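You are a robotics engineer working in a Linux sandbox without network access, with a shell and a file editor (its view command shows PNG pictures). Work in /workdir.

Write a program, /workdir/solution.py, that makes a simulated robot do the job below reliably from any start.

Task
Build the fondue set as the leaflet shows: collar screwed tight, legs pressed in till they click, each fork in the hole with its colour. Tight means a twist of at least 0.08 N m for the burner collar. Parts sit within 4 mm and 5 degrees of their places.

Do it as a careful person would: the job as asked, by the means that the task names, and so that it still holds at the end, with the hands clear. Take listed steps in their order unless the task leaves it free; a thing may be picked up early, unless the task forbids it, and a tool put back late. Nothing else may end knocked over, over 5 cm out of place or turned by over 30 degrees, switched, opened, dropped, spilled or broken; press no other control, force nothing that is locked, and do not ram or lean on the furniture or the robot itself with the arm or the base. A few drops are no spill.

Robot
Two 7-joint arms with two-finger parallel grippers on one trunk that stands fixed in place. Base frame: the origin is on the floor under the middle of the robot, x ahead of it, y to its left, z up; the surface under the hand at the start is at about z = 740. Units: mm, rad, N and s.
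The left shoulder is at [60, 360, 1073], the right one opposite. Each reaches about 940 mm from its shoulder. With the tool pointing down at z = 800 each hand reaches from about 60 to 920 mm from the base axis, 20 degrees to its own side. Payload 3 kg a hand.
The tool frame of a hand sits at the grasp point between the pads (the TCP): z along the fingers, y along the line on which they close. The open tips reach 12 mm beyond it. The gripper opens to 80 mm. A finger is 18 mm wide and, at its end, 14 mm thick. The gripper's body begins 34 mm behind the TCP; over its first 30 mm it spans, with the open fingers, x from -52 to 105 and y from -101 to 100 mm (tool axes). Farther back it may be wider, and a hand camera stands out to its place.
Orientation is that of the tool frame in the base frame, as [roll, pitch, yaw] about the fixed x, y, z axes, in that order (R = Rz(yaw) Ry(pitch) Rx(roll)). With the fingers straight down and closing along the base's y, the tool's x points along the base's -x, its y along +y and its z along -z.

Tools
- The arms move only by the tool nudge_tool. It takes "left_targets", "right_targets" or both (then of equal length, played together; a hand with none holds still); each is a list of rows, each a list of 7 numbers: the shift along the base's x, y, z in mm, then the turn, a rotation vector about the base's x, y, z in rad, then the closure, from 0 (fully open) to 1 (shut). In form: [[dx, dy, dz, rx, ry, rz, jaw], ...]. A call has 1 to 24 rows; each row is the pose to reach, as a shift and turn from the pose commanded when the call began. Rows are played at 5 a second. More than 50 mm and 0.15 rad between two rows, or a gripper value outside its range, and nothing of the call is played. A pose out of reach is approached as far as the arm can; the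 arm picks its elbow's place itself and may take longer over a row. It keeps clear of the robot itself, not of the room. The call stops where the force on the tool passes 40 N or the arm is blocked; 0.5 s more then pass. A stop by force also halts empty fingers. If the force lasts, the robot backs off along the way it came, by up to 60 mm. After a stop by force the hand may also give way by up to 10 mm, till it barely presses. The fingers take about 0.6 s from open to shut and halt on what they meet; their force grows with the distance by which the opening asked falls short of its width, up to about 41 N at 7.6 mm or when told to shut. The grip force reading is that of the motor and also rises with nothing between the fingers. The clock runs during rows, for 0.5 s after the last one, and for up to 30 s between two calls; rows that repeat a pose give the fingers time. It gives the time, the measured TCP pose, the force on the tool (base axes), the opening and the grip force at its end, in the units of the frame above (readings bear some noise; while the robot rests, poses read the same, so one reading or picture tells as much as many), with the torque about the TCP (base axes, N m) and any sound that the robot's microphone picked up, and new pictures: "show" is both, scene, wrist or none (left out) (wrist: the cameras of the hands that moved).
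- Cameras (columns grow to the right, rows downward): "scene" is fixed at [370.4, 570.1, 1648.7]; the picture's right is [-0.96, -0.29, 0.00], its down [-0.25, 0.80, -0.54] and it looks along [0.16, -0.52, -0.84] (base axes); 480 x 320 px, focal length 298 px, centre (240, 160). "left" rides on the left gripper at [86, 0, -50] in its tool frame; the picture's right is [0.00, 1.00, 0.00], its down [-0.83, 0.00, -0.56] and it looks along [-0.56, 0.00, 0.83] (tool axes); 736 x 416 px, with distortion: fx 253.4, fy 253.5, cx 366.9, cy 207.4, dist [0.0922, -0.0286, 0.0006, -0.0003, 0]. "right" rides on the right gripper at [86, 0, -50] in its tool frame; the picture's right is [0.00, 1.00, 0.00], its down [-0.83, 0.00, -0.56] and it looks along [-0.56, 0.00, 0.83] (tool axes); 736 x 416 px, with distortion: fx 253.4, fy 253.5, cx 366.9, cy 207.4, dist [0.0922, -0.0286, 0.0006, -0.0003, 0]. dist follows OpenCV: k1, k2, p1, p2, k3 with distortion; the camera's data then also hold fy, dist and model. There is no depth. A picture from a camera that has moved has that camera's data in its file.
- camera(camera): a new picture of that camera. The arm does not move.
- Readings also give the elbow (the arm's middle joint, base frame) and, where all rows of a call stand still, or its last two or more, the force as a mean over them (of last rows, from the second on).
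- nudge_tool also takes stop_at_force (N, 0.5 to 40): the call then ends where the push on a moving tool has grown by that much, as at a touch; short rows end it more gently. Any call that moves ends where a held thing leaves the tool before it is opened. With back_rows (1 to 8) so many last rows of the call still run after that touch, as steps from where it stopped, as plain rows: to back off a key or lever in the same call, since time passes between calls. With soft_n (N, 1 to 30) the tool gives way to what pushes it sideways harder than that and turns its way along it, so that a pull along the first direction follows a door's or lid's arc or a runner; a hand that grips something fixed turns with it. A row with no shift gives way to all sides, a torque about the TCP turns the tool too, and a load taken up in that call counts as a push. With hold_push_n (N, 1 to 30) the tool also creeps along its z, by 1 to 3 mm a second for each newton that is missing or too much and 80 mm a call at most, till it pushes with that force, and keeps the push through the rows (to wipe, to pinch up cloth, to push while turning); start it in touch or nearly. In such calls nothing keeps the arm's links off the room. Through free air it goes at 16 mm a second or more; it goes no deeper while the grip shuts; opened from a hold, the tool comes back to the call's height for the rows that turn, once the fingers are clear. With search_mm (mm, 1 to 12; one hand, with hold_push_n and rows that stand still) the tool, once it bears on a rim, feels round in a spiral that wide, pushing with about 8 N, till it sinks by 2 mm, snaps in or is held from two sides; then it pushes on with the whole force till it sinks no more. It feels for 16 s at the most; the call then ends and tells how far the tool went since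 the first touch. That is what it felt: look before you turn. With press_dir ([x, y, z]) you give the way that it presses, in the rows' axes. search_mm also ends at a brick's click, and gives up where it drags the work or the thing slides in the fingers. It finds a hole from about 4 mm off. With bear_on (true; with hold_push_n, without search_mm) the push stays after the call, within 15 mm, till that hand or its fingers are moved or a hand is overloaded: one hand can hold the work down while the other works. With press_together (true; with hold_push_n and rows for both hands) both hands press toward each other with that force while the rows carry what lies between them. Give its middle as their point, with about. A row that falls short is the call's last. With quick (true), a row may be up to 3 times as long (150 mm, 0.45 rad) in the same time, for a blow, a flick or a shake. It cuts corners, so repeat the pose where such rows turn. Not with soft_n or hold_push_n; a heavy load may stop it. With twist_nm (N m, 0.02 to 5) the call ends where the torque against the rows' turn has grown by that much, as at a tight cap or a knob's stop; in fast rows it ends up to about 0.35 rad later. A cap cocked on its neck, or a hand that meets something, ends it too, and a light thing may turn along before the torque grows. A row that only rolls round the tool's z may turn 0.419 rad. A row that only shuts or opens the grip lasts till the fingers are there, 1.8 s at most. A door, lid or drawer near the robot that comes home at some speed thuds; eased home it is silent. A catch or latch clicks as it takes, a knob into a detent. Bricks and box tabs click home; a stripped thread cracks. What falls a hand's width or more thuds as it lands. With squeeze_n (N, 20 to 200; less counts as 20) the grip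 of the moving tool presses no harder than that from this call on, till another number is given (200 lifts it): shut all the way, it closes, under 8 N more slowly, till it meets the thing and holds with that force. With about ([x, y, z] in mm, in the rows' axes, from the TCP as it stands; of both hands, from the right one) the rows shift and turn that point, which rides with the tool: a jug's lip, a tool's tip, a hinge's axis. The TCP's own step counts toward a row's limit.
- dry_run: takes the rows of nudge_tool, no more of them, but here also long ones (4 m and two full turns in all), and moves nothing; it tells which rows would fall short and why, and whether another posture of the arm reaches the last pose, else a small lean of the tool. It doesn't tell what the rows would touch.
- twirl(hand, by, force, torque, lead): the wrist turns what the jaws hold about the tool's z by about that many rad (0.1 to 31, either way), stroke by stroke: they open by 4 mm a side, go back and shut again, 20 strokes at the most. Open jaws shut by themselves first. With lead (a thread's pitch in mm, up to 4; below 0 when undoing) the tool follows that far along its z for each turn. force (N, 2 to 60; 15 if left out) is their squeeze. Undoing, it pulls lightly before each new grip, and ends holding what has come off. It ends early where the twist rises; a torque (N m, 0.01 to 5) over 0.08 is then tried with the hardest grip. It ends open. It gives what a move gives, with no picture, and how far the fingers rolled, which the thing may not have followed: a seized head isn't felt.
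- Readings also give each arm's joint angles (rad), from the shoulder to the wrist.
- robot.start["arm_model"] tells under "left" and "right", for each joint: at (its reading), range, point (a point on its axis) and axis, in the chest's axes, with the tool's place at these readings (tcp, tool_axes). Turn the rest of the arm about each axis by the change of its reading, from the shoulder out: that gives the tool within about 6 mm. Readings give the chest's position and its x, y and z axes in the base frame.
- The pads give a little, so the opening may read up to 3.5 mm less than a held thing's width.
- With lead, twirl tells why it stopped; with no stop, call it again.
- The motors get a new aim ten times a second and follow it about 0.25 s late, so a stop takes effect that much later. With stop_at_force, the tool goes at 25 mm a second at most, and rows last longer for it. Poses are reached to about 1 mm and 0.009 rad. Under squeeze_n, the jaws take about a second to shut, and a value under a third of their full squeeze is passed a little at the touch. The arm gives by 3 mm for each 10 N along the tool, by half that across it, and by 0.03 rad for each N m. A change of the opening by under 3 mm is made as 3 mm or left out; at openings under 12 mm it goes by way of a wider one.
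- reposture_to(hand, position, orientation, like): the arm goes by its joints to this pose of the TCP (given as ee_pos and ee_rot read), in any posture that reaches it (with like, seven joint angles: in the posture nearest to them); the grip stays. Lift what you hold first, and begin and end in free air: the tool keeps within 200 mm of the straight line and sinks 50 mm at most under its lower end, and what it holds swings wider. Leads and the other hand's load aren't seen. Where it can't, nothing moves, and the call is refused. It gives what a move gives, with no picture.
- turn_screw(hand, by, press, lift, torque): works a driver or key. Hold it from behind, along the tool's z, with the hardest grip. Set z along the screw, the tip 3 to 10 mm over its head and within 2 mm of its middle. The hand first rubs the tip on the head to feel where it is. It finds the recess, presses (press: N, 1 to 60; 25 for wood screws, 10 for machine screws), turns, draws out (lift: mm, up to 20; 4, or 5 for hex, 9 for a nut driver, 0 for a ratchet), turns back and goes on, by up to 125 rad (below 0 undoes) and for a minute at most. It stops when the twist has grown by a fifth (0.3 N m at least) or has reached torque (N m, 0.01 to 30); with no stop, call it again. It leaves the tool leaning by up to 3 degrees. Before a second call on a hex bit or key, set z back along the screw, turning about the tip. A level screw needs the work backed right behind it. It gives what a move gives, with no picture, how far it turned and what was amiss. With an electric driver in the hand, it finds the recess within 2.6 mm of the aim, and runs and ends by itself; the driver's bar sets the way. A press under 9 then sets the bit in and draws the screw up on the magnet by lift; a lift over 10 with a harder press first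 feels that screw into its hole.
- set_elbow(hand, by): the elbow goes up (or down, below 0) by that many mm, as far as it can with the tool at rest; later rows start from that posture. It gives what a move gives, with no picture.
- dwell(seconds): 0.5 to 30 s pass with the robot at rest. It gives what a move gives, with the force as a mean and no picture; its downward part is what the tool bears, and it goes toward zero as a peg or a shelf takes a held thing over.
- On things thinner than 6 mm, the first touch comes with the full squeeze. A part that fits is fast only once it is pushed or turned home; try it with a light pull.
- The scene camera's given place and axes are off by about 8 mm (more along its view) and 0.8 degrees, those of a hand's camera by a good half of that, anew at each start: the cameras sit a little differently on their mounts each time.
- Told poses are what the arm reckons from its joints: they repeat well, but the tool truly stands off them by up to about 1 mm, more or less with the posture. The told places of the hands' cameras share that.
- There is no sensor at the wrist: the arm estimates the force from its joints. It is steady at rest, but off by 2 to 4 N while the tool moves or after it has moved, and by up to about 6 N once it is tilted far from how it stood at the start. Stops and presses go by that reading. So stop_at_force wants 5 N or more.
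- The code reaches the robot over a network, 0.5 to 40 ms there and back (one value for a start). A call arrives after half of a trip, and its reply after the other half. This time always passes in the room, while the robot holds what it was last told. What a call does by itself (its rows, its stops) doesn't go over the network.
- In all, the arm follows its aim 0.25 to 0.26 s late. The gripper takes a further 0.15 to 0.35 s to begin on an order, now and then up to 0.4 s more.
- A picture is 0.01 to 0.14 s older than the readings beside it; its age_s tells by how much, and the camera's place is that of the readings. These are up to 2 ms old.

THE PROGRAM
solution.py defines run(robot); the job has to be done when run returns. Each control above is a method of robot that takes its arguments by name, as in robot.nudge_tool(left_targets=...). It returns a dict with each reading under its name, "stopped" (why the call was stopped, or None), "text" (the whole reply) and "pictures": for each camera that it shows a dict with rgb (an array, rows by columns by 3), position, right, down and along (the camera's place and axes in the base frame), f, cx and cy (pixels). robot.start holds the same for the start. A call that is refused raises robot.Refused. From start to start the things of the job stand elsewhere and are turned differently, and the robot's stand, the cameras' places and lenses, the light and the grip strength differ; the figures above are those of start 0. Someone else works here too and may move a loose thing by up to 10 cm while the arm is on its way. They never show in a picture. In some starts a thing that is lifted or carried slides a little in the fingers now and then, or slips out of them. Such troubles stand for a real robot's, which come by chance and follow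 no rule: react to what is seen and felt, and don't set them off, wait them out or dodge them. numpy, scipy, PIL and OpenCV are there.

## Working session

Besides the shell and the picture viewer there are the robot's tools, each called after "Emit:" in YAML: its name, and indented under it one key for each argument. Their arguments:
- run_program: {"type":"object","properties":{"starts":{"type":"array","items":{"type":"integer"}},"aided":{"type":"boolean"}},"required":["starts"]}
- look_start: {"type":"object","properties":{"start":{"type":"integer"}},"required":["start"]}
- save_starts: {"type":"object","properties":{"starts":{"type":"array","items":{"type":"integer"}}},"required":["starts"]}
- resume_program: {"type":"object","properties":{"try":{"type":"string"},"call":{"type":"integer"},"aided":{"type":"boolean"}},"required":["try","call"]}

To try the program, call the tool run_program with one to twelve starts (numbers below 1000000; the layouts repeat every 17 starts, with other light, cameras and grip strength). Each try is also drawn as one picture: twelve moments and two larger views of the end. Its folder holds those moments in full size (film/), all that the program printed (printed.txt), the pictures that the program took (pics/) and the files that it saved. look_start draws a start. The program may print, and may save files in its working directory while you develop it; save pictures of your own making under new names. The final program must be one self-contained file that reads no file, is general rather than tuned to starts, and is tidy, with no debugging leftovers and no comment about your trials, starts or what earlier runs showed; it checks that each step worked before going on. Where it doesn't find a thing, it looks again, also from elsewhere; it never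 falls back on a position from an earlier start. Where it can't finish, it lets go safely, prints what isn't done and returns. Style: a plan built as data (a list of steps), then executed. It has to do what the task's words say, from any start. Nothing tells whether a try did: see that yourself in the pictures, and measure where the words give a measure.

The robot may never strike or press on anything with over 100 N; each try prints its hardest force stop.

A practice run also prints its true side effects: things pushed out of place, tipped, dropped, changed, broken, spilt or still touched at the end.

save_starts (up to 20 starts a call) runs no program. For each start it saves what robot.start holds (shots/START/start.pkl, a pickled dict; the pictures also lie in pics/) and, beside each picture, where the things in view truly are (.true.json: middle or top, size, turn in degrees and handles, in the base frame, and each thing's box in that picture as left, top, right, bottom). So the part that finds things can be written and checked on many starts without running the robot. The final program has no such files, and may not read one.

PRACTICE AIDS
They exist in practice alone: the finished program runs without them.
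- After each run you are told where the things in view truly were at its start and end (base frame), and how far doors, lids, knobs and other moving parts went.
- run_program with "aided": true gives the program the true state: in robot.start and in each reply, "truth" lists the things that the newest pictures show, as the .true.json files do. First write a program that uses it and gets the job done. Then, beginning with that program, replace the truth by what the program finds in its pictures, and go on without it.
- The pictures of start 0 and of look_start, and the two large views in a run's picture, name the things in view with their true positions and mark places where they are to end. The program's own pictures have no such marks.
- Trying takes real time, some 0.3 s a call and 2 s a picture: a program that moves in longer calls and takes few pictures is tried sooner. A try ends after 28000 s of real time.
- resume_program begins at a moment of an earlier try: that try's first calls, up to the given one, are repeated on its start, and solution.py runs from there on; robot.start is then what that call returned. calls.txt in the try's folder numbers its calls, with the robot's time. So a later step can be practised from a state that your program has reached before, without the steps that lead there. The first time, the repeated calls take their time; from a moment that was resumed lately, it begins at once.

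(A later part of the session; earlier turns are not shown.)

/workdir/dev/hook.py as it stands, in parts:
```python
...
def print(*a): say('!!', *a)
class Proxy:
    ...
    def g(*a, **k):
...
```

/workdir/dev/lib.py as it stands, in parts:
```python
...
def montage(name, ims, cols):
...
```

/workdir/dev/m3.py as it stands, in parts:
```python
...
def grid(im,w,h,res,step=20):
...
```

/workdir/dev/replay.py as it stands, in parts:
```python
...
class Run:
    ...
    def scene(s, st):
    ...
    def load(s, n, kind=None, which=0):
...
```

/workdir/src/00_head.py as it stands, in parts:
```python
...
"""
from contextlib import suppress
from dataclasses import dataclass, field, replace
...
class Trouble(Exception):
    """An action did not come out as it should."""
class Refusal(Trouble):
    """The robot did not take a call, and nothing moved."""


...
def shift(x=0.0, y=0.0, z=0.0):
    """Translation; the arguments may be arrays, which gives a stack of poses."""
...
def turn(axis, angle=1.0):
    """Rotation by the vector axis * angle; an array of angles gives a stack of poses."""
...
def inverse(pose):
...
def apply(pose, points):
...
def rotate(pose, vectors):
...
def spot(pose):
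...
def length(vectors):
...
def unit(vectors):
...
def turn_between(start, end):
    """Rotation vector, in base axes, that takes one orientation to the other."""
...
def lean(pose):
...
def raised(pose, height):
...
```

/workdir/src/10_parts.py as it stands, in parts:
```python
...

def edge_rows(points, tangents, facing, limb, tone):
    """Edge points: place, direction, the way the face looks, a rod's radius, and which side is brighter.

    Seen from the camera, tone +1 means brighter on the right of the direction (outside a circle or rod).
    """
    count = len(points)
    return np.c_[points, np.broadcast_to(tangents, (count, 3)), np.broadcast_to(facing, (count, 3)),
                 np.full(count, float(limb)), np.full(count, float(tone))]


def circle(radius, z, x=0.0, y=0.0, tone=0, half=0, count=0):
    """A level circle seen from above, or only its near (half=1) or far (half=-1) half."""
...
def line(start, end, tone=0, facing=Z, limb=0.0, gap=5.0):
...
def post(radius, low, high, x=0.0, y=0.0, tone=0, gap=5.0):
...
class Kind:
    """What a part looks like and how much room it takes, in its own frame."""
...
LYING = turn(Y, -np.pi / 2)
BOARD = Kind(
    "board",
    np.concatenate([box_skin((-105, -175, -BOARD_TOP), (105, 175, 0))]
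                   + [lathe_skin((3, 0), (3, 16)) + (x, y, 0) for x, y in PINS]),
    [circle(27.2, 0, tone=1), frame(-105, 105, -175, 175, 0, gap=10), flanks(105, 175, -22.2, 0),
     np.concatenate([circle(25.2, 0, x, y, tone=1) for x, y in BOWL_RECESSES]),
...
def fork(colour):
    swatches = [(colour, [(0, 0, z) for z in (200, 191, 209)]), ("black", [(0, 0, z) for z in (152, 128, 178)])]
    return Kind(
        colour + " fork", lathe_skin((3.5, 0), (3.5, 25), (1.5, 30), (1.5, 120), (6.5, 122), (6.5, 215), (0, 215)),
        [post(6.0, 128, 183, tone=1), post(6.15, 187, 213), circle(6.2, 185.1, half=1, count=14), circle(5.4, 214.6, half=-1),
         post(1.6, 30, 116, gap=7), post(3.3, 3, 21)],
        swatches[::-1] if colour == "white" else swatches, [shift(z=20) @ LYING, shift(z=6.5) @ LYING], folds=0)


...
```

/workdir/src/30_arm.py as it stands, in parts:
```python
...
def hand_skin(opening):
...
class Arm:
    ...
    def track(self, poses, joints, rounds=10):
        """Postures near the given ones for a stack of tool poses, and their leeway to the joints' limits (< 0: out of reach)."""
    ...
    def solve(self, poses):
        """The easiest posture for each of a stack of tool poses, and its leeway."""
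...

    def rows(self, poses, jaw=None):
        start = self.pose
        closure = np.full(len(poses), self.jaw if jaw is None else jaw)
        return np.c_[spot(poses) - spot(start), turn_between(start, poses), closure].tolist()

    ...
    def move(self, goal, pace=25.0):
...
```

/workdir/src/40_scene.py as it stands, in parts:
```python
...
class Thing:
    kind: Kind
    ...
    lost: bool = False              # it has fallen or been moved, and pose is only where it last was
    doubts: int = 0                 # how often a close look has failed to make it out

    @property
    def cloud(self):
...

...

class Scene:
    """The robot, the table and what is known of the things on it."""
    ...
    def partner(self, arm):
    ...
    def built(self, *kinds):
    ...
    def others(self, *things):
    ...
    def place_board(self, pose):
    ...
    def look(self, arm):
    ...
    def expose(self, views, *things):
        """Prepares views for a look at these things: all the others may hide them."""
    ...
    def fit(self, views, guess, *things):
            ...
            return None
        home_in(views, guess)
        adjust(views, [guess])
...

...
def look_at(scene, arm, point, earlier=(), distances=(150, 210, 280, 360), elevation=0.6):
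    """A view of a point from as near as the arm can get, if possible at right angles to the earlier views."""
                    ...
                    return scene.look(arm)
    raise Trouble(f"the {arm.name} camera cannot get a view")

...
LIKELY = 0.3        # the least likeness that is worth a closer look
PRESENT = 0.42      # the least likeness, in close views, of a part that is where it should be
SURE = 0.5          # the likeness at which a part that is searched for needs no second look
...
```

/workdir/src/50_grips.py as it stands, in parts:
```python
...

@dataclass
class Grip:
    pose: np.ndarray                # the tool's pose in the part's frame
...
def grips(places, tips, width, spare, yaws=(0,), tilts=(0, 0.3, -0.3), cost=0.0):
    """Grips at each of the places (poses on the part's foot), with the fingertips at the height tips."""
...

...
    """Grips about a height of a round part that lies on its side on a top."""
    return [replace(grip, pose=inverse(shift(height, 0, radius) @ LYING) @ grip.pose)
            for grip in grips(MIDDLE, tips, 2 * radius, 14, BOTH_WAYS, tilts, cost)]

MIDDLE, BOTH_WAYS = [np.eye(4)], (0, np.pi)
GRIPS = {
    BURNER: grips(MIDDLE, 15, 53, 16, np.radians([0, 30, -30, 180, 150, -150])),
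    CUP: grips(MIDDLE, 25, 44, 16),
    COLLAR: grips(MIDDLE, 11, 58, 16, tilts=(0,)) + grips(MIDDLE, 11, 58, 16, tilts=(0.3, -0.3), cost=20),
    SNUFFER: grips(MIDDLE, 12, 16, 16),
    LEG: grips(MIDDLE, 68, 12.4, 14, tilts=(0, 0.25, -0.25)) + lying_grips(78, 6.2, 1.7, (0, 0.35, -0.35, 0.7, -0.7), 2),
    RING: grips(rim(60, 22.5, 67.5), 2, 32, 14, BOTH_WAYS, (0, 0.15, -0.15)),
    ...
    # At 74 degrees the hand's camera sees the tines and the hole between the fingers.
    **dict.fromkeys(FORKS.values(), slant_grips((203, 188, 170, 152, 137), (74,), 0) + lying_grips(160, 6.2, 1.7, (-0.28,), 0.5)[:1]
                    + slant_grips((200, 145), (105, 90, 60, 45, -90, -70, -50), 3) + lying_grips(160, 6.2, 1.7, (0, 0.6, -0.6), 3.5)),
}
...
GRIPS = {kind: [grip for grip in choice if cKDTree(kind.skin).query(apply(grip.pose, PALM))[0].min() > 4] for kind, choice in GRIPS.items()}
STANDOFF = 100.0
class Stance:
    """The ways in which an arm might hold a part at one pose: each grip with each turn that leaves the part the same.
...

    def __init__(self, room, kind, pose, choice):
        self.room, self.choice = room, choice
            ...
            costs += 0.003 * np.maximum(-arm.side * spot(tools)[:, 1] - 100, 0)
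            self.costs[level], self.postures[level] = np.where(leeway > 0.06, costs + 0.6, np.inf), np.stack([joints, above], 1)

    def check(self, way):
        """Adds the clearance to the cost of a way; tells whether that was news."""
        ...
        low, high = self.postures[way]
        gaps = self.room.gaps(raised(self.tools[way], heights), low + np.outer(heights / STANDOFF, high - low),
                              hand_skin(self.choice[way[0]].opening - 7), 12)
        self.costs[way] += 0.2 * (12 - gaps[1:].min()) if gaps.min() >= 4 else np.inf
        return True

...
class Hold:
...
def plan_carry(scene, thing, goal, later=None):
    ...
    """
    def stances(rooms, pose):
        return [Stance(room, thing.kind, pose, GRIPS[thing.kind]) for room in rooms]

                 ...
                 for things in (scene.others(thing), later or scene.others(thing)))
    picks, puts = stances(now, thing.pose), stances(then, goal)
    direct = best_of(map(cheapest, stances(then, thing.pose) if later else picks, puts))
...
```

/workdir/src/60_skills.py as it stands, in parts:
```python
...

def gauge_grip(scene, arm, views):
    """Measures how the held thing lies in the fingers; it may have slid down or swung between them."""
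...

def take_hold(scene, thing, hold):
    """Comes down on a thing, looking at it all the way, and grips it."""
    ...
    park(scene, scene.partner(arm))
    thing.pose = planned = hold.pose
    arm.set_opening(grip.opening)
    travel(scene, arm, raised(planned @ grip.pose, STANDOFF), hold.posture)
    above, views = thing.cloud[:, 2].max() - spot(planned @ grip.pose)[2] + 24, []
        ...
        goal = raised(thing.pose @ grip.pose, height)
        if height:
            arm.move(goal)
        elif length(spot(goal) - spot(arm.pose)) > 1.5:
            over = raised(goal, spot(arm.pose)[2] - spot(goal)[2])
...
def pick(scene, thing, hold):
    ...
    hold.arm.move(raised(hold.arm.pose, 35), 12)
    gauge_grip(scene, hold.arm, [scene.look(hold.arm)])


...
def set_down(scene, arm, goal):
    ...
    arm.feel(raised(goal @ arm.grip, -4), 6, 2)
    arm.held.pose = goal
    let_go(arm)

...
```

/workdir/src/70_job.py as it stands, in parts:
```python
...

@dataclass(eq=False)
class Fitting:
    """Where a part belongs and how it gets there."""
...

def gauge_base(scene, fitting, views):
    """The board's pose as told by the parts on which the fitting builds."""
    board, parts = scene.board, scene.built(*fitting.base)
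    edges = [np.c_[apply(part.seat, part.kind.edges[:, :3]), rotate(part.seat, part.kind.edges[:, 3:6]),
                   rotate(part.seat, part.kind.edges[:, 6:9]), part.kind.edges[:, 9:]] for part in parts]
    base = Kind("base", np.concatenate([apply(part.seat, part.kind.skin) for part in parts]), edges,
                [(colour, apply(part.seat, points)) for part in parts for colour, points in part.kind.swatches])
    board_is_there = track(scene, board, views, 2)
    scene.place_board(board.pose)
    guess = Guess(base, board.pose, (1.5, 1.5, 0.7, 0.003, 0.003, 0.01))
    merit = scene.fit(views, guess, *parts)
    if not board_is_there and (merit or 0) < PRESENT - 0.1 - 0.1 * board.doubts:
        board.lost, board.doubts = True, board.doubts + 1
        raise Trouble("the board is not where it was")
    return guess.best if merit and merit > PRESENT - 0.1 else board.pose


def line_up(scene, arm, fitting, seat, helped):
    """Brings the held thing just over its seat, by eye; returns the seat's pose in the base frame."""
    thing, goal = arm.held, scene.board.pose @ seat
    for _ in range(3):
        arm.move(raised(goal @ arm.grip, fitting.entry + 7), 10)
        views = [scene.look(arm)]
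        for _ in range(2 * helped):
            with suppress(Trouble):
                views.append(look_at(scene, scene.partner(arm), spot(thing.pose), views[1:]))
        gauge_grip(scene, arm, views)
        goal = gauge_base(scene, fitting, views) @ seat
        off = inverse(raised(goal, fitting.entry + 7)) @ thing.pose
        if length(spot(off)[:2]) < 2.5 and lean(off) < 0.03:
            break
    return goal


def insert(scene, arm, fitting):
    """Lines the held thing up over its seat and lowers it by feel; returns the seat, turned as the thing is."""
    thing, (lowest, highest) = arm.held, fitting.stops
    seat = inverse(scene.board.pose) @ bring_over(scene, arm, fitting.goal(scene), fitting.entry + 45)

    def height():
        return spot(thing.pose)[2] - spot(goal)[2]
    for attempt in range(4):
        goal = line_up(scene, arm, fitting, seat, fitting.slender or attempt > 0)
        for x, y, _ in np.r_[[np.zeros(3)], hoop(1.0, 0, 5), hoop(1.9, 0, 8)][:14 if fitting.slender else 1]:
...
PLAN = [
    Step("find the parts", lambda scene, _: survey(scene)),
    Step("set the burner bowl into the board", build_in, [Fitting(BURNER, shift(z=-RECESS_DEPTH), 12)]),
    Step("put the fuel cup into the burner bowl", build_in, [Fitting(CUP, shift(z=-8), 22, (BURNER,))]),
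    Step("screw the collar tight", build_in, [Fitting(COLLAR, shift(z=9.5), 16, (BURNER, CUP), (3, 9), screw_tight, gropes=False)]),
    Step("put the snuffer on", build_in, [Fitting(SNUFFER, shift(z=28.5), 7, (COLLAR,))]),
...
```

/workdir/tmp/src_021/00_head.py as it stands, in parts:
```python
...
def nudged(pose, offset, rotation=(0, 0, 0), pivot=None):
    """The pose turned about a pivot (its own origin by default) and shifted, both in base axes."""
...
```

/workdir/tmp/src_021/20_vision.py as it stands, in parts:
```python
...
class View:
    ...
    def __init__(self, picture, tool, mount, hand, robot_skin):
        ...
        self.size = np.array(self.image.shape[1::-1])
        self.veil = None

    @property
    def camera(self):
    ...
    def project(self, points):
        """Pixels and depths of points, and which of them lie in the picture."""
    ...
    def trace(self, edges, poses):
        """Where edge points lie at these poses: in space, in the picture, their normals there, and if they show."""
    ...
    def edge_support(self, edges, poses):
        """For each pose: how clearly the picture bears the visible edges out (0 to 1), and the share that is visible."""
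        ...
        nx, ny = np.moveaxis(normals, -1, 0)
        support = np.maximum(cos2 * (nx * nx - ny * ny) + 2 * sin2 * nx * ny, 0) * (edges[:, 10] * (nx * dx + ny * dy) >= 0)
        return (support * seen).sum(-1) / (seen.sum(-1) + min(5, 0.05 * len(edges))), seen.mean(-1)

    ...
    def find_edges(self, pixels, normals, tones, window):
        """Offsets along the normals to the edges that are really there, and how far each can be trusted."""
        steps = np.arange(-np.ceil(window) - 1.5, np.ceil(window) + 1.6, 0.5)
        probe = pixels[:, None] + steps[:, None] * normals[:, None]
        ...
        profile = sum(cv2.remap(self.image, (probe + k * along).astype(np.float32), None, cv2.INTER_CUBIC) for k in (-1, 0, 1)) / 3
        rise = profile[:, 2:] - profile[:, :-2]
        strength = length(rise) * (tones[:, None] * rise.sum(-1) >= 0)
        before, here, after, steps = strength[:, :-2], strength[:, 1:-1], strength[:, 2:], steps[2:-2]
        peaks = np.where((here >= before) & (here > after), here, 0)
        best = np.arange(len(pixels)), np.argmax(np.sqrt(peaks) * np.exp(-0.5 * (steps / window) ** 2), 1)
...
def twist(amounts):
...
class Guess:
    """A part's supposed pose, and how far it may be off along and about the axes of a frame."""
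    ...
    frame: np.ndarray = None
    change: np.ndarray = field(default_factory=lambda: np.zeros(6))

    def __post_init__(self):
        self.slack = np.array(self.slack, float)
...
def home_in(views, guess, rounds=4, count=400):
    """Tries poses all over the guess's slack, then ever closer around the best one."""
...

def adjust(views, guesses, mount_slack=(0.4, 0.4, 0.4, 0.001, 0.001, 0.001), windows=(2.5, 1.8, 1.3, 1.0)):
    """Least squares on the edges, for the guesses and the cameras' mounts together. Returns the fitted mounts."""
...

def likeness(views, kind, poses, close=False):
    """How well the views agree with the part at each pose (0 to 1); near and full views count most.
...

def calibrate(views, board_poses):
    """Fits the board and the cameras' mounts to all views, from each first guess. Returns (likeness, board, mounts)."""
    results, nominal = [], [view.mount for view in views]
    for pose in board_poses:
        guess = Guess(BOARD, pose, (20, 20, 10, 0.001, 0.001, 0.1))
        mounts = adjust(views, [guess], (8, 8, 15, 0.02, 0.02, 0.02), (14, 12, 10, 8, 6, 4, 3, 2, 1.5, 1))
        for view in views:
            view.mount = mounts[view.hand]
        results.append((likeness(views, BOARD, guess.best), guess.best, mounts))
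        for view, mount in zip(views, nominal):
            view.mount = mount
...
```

View /workdir/tmp/a.png

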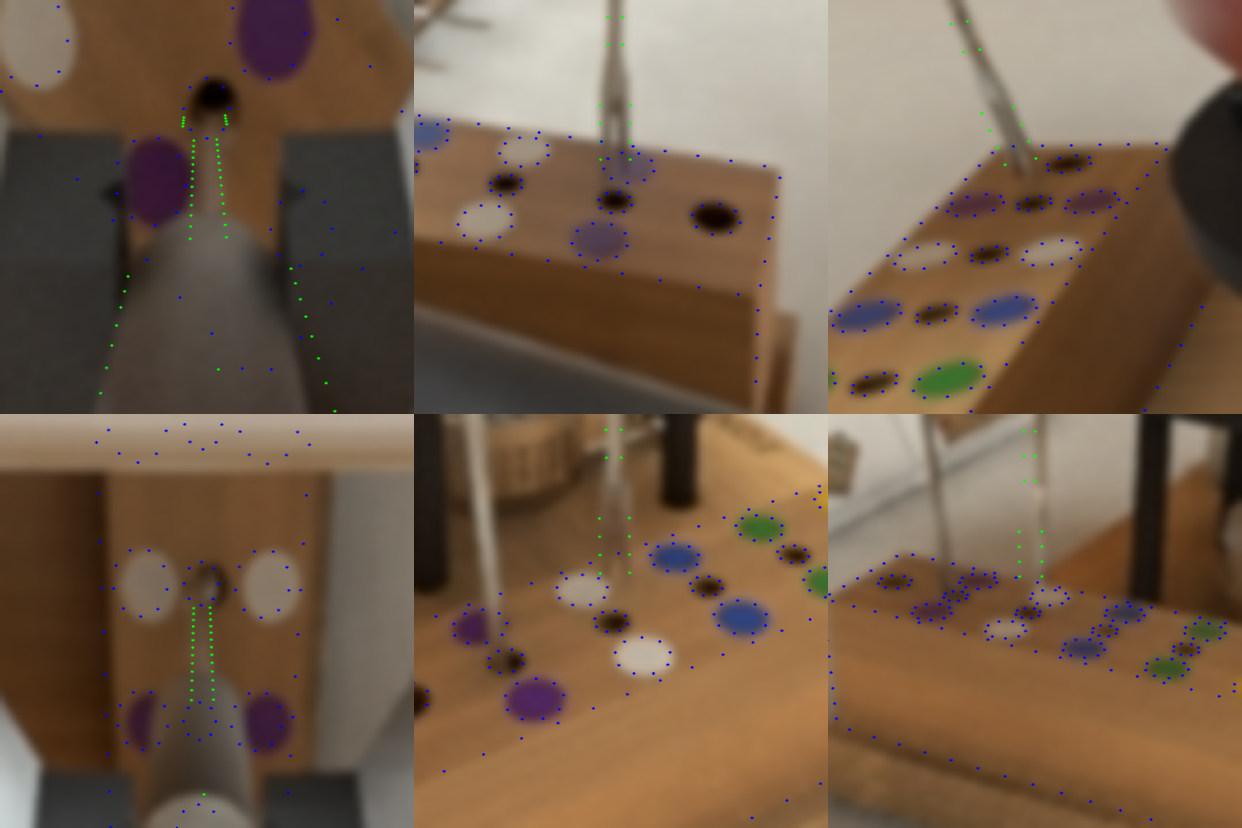

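```bash
cd /workdir; cat > dev/t26.py <<'E'
from replay import *
R = Run(sys.argv[1]); ims = []
for a in sys.argv[2:]:
    n, w = map(int, a.split(':')); f, sc, V, kind, th = R.load(n, 'fork', w); v = V[0]
    print(a, [np.round(v.edge_support(o, f['best']), 2).tolist() for o in kind.outlines])
    im = np.ascontiguousarray(cv2.resize(v.image[:, 247:487], None, fx=1.5, fy=1.5, interpolation=cv2.INTER_CUBIC).clip(0, 255).astype(np.uint8))
    _, px, _, seen = v.trace(kind.edges, f['best'])
    for q in (px[seen] - (247, 0) + .5) * 1.5 - .5: cv2.circle(im, tuple(int(x) for x in q * 16), 20, (0, 255, 0), -1, cv2.LINE_AA, 4)
    ims.append(im[::-1, ::-1])
montage('a', ims, len(ims))
E
cd dev; python3 t26.py 022 437:0 437:1 449:0 489:0
```

```text
437:0 [[0.04, 0.82], [0.36, 1.0], [0.69, 0.21], [0.52, 0.5], [0.48, 1.0], [0.16, 1.0]]
437:1 [[0.0, 0.0], [0.0, 0.0], [0.0, 0.0], [0.06, 0.62], [0.8, 1.0], [0.07, 1.0]]
449:0 [[0.09, 0.82], [0.36, 1.0], [0.03, 0.07], [0.0, 0.5], [0.46, 1.0], [0.11, 1.0]]
489:0 [[0.46, 0.05], [0.45, 0.33], [0.42, 0.07], [0.43, 0.38], [0.62, 1.0], [0.6, 0.5]]
```

View /workdir/tmp/a.png

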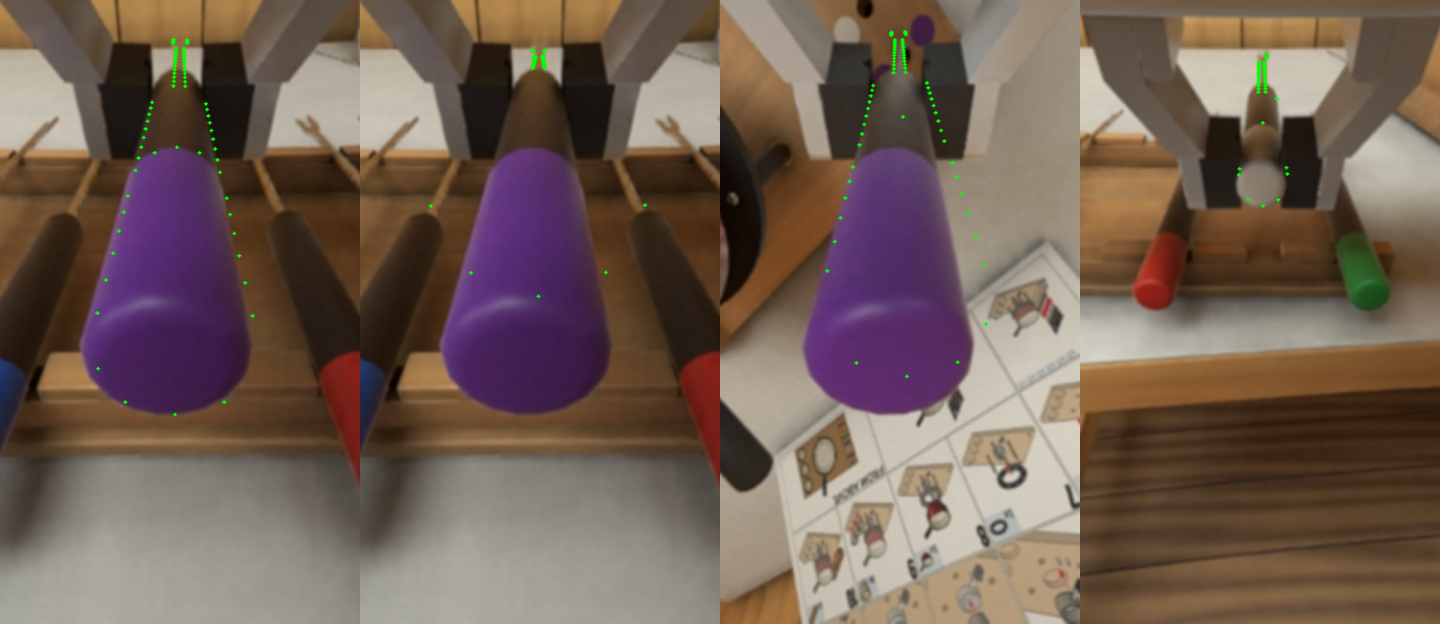

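```bash
cd /workdir; cat > dev/ed.py <<'E'
def sub(p, *pairs):
    p = '/workdir/' + p; s = open(p).read()
    for a, b in pairs:
        assert s.count(a) == 1, (p, a, s.count(a))
        s = s.replace(a, b)
    open(p, 'w').write(s)
def between(p, a, b, new):
    p = '/workdir/' + p; s = open(p).read(); i = s.index(a); j = s.index(b, i + 1) if b else len(s)
    open(p, 'w').write(s[:i] + new + s[j:])
E
cd dev; python3 - <<'E'
from ed import *
sub('src/10_parts.py', ('''    Seen from the camera, tone +1 means brighter on the right of the direction (outside a circle or rod).
''','''    Seen from the camera, tone +1 means brighter on the right of the direction (outside a circle or rod),
    0 means either way, and WIRE stands for a rod so thin that it shows as a line.
'''), ('''def edge_rows(''','''WIRE = 2


def edge_rows('''),
('''post(1.6, 30, 116, gap=7), post(3.3, 3, 21)],''','''line((0, 0, 24), (0, 0, 116), WIRE, 0, gap=3.5), *(line((0, y, 2), (0, y, 18), WIRE, 0) for y in (-2.5, 2.5))],'''),
('circle(5.4, 214.6, half=-1)','circle(5.4, 214.6, half=-1, count=16)'))
sub('src/20_vision.py',
('''        support = np.maximum(cos2 * (nx * nx - ny * ny) + 2 * sin2 * nx * ny, 0) * (edges[:, 10] * (nx * dx + ny * dy) >= 0)
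''','''        tones = edges[:, 10] * (edges[:, 10] != WIRE)
        support = np.maximum(cos2 * (nx * nx - ny * ny) + 2 * sin2 * nx * ny, 0) * (tones * (nx * dx + ny * dy) >= 0)
'''),
('''        steps = np.arange(-np.ceil(window) - 1.5, np.ceil(window) + 1.6, 0.5)''','''        steps = np.arange(-np.ceil(window) - 3.5, np.ceil(window) + 3.6, 0.5)'''),
('''        rise = profile[:, 2:] - profile[:, :-2]
        strength = length(rise) * (tones[:, None] * rise.sum(-1) >= 0)
        before, here, after, steps = strength[:, :-2], strength[:, 1:-1], strength[:, 2:], steps[2:-2]
''','''        rise, middle = profile[:, 6:-4] - profile[:, 4:-6], profile[:, 5:-5]
        ridge = np.sqrt(np.maximum(((middle - profile[:, :-10]) * (middle - profile[:, 10:])).sum(-1), 0))
        strength = np.where(tones[:, None] == WIRE, ridge, length(rise) * (tones[:, None] * rise.sum(-1) >= 0))
        before, here, after, steps = strength[:, :-2], strength[:, 1:-1], strength[:, 2:], steps[6:-6]
'''),
('''        self.veil = None
''','''        self.veil = None
        self.slack = np.array((0.4, 0.4, 0.4, 0.001, 0.001, 0.001))       # how far the camera may be off
'''),
('''    change: np.ndarray = field(default_factory=lambda: np.zeros(6))
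''','''    change: np.ndarray = field(default_factory=lambda: np.zeros(6))
    veils: dict = field(default_factory=dict)       # for each view, what hides this part
'''))
between('src/20_vision.py', 'def adjust(', 'def likeness(', '''def adjust(views, guesses, windows=(2.5, 1.8, 1.3, 1.0), mount_slack=None):
    """Least squares on the edges, for the guesses and the cameras together.

    Each view may be a little off by itself; with mount_slack the views of a hand share one error. Returns the fitted mounts.
    """
    cameras = [view.hand if mount_slack else view for view in views]
    slots = [len(guesses) + cameras.index(camera) for camera in cameras]
    mounts = [view.mount for view in views]
    state = np.array([guess.change for guess in guesses] + [np.zeros(6)] * len(views))
    stiffness = np.concatenate([guess.slack for guess in guesses] + [mount_slack or view.slack for view in views]) ** -2.0

    def effect(slopes, points, frame_):
        return np.c_[slopes @ frame_[:3, :3], np.cross(points - spot(frame_), slopes) @ frame_[:3, :3]]

    for window in np.repeat(windows, 2):
        normal, pull = np.diag(stiffness), -stiffness * state.ravel()
        for (view, slot), (index, guess) in product(zip(views, slots), enumerate(guesses)):
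            view.veil = guess.veils.get(view, view.veil)
            *traced, seen = view.trace(guess.kind.edges, guess.best)
            points, pixels, normals = (column[seen] for column in traced)
            if not seen.any():
                continue
            zoom = np.clip(100 / length(points - spot(view.camera)), 1, 4)[:, None]
            offsets, trust = view.find_edges(pixels, normals * zoom, guess.kind.edges[seen, 10], window)
            weights = trust / (1 + (offsets / (0.35 * window)) ** 2)
            slopes = ((view.project(points[:, None] + 0.1 * np.eye(3))[0] - pixels[:, None]) * normals[:, None]).sum(-1) / 0.1 / zoom
            rows = np.zeros((len(points),) + state.shape)
            rows[:, index] = effect(slopes, points, guess.frame @ shift(*guess.change[:3]))
            rows[:, slot] = -effect(slopes, points, view.camera)
            rows = rows.reshape(len(points), -1)
            normal += (rows.T * weights) @ rows
            pull += rows.T @ (weights * offsets)
        state = state + np.linalg.solve(normal, pull).reshape(state.shape)
        for guess, change in zip(guesses, state):
            guess.change = change
        for view, mount, slot in zip(views, mounts, slots):
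            view.mount = mount @ twist(state[slot])
    fitted = [view.mount for view in views]
    for view, mount in zip(views, mounts):
        view.mount = mount
    return fitted


''')
between('src/20_vision.py', 'def calibrate(', None, '''def calibrate(views, board_poses):
    """Fits the board and the cameras' mounts to all views, from each first guess. Returns (likeness, board, mounts)."""
    results = []
    for pose in board_poses:
        guess = Guess(BOARD, pose, (20, 20, 10, 0.001, 0.001, 0.1))
        mounts = adjust(views, [guess], (14, 12, 10, 8, 6, 4, 3, 2, 1.5, 1), (8, 8, 15, 0.02, 0.02, 0.02))
        with remounted(views, mounts):
            results.append((likeness(views, BOARD, guess.best), guess.best, {view.hand: view.mount for view in views}))
    return max(results, key=lambda result: result[0])
''')
sub('src/20_vision.py', ('''def likeness(''','''@contextmanager
def remounted(views, mounts):
    """Lets the views have other mounts for a while."""
    former = [view.mount for view in views]
    for view, mount in zip(views, mounts):
        view.mount = mount
    yield
    for view, mount in zip(views, former):
        view.mount = mount


def likeness('''))
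sub('src/00_head.py', ('import suppress','import contextmanager, suppress'))
sub('src/40_scene.py', ('''        home_in(views, guess)
        adjust(views, [guess])
        return likeness(views, guess.kind, guess.best, close=True)''','''        guess.veils = {view: view.veil for view in views}
        home_in(views, guess)
        with remounted(views, adjust(views, [guess])):
            return likeness(views, guess.kind, guess.best, close=True)'''),
('''    doubts: int = 0                 # how often a close look has failed to make it out
''','''    doubts: int = 0                 # how often a close look has failed to make it out
    tried: list = field(default_factory=list)       # the arms and grips that have gone for it
'''))
between('src/60_skills.py', 'def gauge_grip(', 'def take_hold(', '''def refresh(scene, view, *known):
    """Refits the loose things near the camera, which may have been nudged."""
    for thing in scene.others(*known):
        if thing.seat is None and thing.kind.outlines and length(thing.centre - spot(view.camera)) < 260:
            track(scene, thing, [view], 1.5, SURE)


def gauge_grip(scene, arm, views):
    """Measures how the held thing lies in the fingers, where it may have slid down or swung; returns the guess that fits."""
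    thing, tool = arm.held, arm.pose
    scene.expose(views, thing)

    def shown(poses):
        return sum(view.edge_support(thing.kind.edges, poses)[1] for view in views)

    def fairness(poses):
        return np.minimum(1, shown(poses) / (shown(thing.pose) + 1e-6))

    drop, swing = (grid.ravel() for grid in np.meshgrid(np.arange(-6, 36, 1.5), np.arange(-16, 17) * 0.025))
    poses = tool @ shift(*np.outer(unit(-tool[2, :3] * (1, 0, 1)), drop)) @ turn(Y, swing) @ inverse(arm.grip)
    slid = poses[np.argmax(likeness(views, thing.kind, poses, close=True) * fairness(poses))]
    slack = np.array((2, 0.7, 2, 0.05, 0.04, 0.07) if arm.opening < 8 else (1.5, 0.5, 1.5, 0.012, 0.025, 0.012))
    kept = Guess(thing.kind, thing.pose, slack * (1 if arm.opening < 8 or len(views) > 1 else (0.3, 1, 0.3, 0.7, 0.3, 0.7)), frame=tool)
    moved = Guess(thing.kind, slid, slack, frame=tool)
    merits = [(scene.fit(views, guess, thing) or 0) * fairness(guess.best) - doubt for guess, doubt in ((kept, 0), (moved, 0.1))]
    guess = moved if merits[1] > max(merits[0], PRESENT - 0.05) else kept
    if max(merits) > LIKELY:
        arm.finds_held_at(guess.best)
    return guess


''')
sub('src/30_arm.py', ('''    def rows(self''','''    def finds_held_at(self, pose):
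        self.held.pose, self.grip = pose, inverse(pose) @ self.pose

    def rows(self'''))
sub('src/60_skills.py', ('''    thing.pose = planned = hold.pose
''','''    thing.pose = planned = hold.pose
    thing.tried.append((arm, grip))
'''), ('''        if height:
            arm.move(goal)''','''        if height:
            refresh(scene, views[-1], thing)
            arm.move(goal)'''),
('''    gauge_grip(scene, hold.arm, [scene.look(hold.arm)])
''','''    view = scene.look(hold.arm)
    gauge_grip(scene, hold.arm, [view])
    refresh(scene, view, thing)
'''), ('''    arm.held.pose = goal
''','''    arm.held.pose, arm.held.tried = goal, []
'''))
sub('src/50_grips.py', ('@dataclass\nclass Grip:','@dataclass(eq=False)\nclass Grip:'),
('''    def __init__(self, room, kind, pose, choice):''','''    def __init__(self, room, kind, pose, choice, tried=()):'''),
('''np.where(leeway > 0.06, costs + 0.6, np.inf), np.stack([joints, above], 1)
''','''np.where(leeway > 0.06, costs + 0.6, np.inf), np.stack([joints, above], 1)
        self.costs += [[0.8 * tried.count((room.arm, grip))] for grip in choice]
'''),
('''        gaps = self.room.gaps(raised(self.tools[way], heights), low + np.outer(heights / STANDOFF, high - low),
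                              hand_skin(self.choice[way[0]].opening - 7), 12)
        self.costs[way] += 0.2 * (12 - gaps[1:].min()) if gaps.min() >= 4 else np.inf
''','''        skin = hand_skin(self.choice[way[0]].opening - 7)
        gaps = self.room.gaps(raised(self.tools[way], heights), low + np.outer(heights / STANDOFF, high - low), skin, 12)
        clear = gaps.min() >= 2 and apply(self.tools[way], skin)[:, 2].min() > self.room.scene.floor + 0.5
        self.costs[way] += 0.2 * (12 - gaps[1:].min()) + max(4 - gaps.min(), 0) if clear else np.inf
'''),
('''    def stances(rooms, pose):
        return [Stance(room, thing.kind, pose, GRIPS[thing.kind]) for room in rooms]''','''    def stances(rooms, pose, tried=()):
        return [Stance(room, thing.kind, pose, GRIPS[thing.kind], tried) for room in rooms]'''),
('stances(now, thing.pose), stances','stances(now, thing.pose, thing.tried), stances'),
('''def lying_grips(height, radius, tips, tilts, cost):
    """Grips about a height of a round part that lies on its side on a top."""
    return [replace(grip, pose=inverse(shift(height, 0, radius) @ LYING) @ grip.pose)
            for grip in grips(MIDDLE, tips, 2 * radius, 14, BOTH_WAYS, tilts, cost)]''',
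'''def lying_grips(heights, tilts, cost, yaws=(0, np.pi)):
    """Grips on a leg or a fork that lies on a top, with the fingertips just clear of that."""
    return [replace(grip, pose=inverse(shift(height, 0, 6.2) @ LYING) @ grip.pose)
            for height, grip in product(heights, grips(MIDDLE, 1.7, 12.4, 14, yaws, tilts, cost))]'''),
('lying_grips(78, 6.2, 1.7, (0, 0.35, -0.35, 0.7, -0.7), 2)','lying_grips((78,), (0, 0.35, -0.35, 0.7, -0.7), 2)'),
('lying_grips(160, 6.2, 1.7, (-0.28,), 0.5)[:1]','lying_grips((200, 175, 150), (-0.28,), 0.8, (0,))'),
('lying_grips(160, 6.2, 1.7, (0, 0.6, -0.6), 3.5))','lying_grips((200, 150), (0, 0.5, -0.5), 3.5))'))
between('src/70_job.py', 'def gauge_base(', 'def insert(', '''def gauge_base(scene, fitting, views):
    """A guess about the board's pose, as told by the parts on which the fitting builds."""
    board, parts = scene.board, scene.built(*fitting.base)
    edges = [np.c_[apply(part.seat, part.kind.edges[:, :3]), rotate(part.seat, part.kind.edges[:, 3:6]),
                   rotate(part.seat, part.kind.edges[:, 6:9]), part.kind.edges[:, 9:]] for part in parts]
    base = Kind("base", np.concatenate([apply(part.seat, part.kind.skin) for part in parts]), edges,
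                [(colour, apply(part.seat, points)) for part in parts for colour, points in part.kind.swatches])
    board_is_there = track(scene, board, views[:1], 2)
    scene.place_board(board.pose)
    guess = Guess(base, board.pose, (1.5, 1.5, 0.7, 0.003, 0.003, 0.01))
    merit = scene.fit(views, guess, *parts)
    if merit is not None and merit < PRESENT - 0.1:
        guess.change[:] = 0
        if not board_is_there and board.doubts < 3:
            board.lost, board.doubts = True, board.doubts + 1
            raise Trouble("the board is not where it was")
    return guess


def line_up(scene, arm, fitting, seat, helpings):
    """Brings the held thing just over its seat by eye, with so many views from the other hand; returns the seat's pose."""
    thing, helper, goal = arm.held, scene.partner(arm), scene.board.pose @ seat
    for again in range(3):
        arm.move(raised(goal @ arm.grip, fitting.entry + 7), 10)
        views = [scene.look(arm)] + [scene.look(helper)] * bool(again and helpings)
        with suppress(Refusal):
            while len(views) <= helpings:
                views.append(look_at(scene, helper, spot(thing.pose), views))
        for view in views[1:]:
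            view.slack = 3 * view.slack
        held, base = gauge_grip(scene, arm, views), gauge_base(scene, fitting, views)
        if len(views) > 1:
            adjust(views, [held, base], (1.8, 1.3, 1.0))
            arm.finds_held_at(held.best)
        goal = base.best @ seat
        off = inverse(raised(goal, fitting.entry + 7)) @ thing.pose
        if length(spot(off)[:2]) < 2.5 and lean(off) < 0.03:
            break
    return goal


''')
sub('src/70_job.py', ('fitting.slender or attempt > 0)','min(fitting.slender + attempt, 2))'))
sub('src/40_scene.py', ('raise Trouble(f"the {arm.name} camera cannot get a view")','raise Refusal(f"the {arm.name} camera cannot get a view")'))
sub('src/00_head.py', ('The robot did not take a call, and nothing moved.','Something could not be done, but nothing has come to harm.'))
E
cat > t27.py <<'E'
from replay import *
R = Run('022')
for n in (437, 441, 449, 457, 489, 494, 504, 514):
    f, sc, V, kind, th = R.load(n, 'fork', 0); arm = [a for a in sc.arms if a.held][0]; sc.arms[0].readings.update(f['views'][0]['arms'])
    g0 = [g for g in R.fits if g['kind'] == kind.name and g['n'] in (437, 489)][0]; arm.finds_held_at(V[0].tool @ inverse(g0['views'][0]['tool']) @ g0['pose']); p0 = arm.held.pose
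    fit = [x for x in PLAN[-1].fittings if x.kind is kind][0]; ms = []
    _f = Scene.fit
    def ff(s, *a): m = _f(s, *a); ms.append(round(float(m or 0), 2)); return m
    sc.fit = lambda *a: ff(sc, *a)
    for sel in ([0], [0, 1], [0, 2], [0, 1, 2]) if len(V) > 1 else ([0],):
        W = [V[k] for k in sel]; arm.finds_held_at(p0); ms.clear()
        for v in W[1:]: v.slack = 3 * V[0].slack
        held = gauge_grip(sc, arm, W); o = ''
        if len(V) > 1:
            base = gauge_base(sc, fit, W)
            if len(W) > 1: adjust(W, [held, base], (1.8, 1.3, 1.0))
            o = spot(inverse(base.best @ fit.seat) @ held.best)
        print(n, sel, ms, spot(inverse(V[0].tool) @ held.best) - spot(inverse(V[0].tool) @ p0), np.degrees(turn_between(p0, held.best) @ V[0].tool[:3, :3]).round(1), 'tip-hole', o)
E
python3 t27.py
```

```text
437 [0] [0.36, 0.23] [ 0.12 -1.27  0.37] [0.2 0.2 0.6] tip-hole 
441 [0] [0.46, 0.46] [ 0.12 -1.89  0.3 ] [0.2 0.1 0.8] tip-hole 
449 [0] [0.48, 0.47, 0.49, 0.0] [0.05 0.89 0.15] [-0.1  0.1 -0.1] tip-hole [-7.42 -0.04 52.21]
449 [0, 1] [0.47, 0.48, 0.45, 0.68] [-0.97 -1.93 -2.79] [ 0.2 -0.9  0.8] tip-hole [-6.19  4.81 52.31]
449 [0, 2] [0.48, 0.48, 0.0, 0.67] [-1.   -1.91 -2.92] [ 0.2 -1.   0.8] tip-hole [-6.36  5.   52.39]
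449 [0, 1, 2] [0.5, 0.51, 0.0, 0.68] [-1.16 -1.9  -3.3 ] [ 0.2 -1.1  0.8] tip-hole [-6.43  5.53 52.34]
457 [0] [0.39, 0.39, 0.0, 0.0] [ 0.02 -1.61  0.04] [0.2 0.  0.7] tip-hole [ 1.85 -2.82 53.14]
457 [0, 1] [0.47, 0.47, 0.0, 0.68] [-1.2  -1.71 -2.92] [ 0.2 -1.   0.7] tip-hole [-0.09  0.2  52.68]
457 [0, 2] [0.39, 0.23, 0.0, 0.74] [-0.   -1.66 -0.14] [0.2 0.  0.7] tip-hole [ 0.81 -0.78 53.03]
457 [0, 1, 2] [0.45, 0.45, 0.0, 0.73] [-0.64 -1.52 -1.47] [ 0.2 -0.5  0.7] tip-hole [ 0.33 -0.38 52.74]
489 [0] [0.47, 0.49] [ 0.07 -2.07  0.18] [0.2 0.  0.5] tip-hole 
494 [0] [0.55, 0.54] [ 0.09 -0.17  0.12] [0. 0. 0.] tip-hole 
504 [0] [0.53, 0.53, 0.0, 0.0] [ 0.12 -2.91  0.  ] [ 0.2 -0.   0.7] tip-hole [ 0.18  2.55 51.5 ]
504 [0, 1] [0.56, 0.56, 0.0, 0.52] [-1.12 -2.97  2.8 ] [0.2 0.3 0.8] tip-hole [ 2.66  2.57 49.13]
504 [0, 2] [0.57, 0.57, 0.0, 0.48] [-0.59 -2.93 -2.05] [ 0.2 -0.7  0.8] tip-hole [-1.72  2.64 51.4 ]
504 [0, 1, 2] [0.59, 0.59, 0.0, 0.51] [-1.35 -2.52  0.56] [ 0.2 -0.2  0.7] tip-hole [ 0.49  1.21 49.64]
514 [0] [0.36, 0.41, 0.0, 0.0] [ 0.13 -1.85  0.07] [ 0.1 -0.   0.5] tip-hole [-1.47 -0.02 54.1 ]
514 [0, 1] [0.52, 0.52, 0.0, 0.54] [-1.28 -1.86  1.71] [0.2 0.1 0.5] tip-hole [-0.76 -0.38 51.87]
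514 [0, 2] [0.39, 0.39, 0.0, 0.48] [-0.56 -1.84 -2.21] [ 0.1 -0.7  0.5] tip-hole [-4.27 -0.57 54.04]
514 [0, 1, 2] [0.53, 0.53, 0.0, 0.52] [-1.98 -1.24 -0.91] [ 0.1 -0.6  0.3] tip-hole [-3.36 -1.9  51.93]
```

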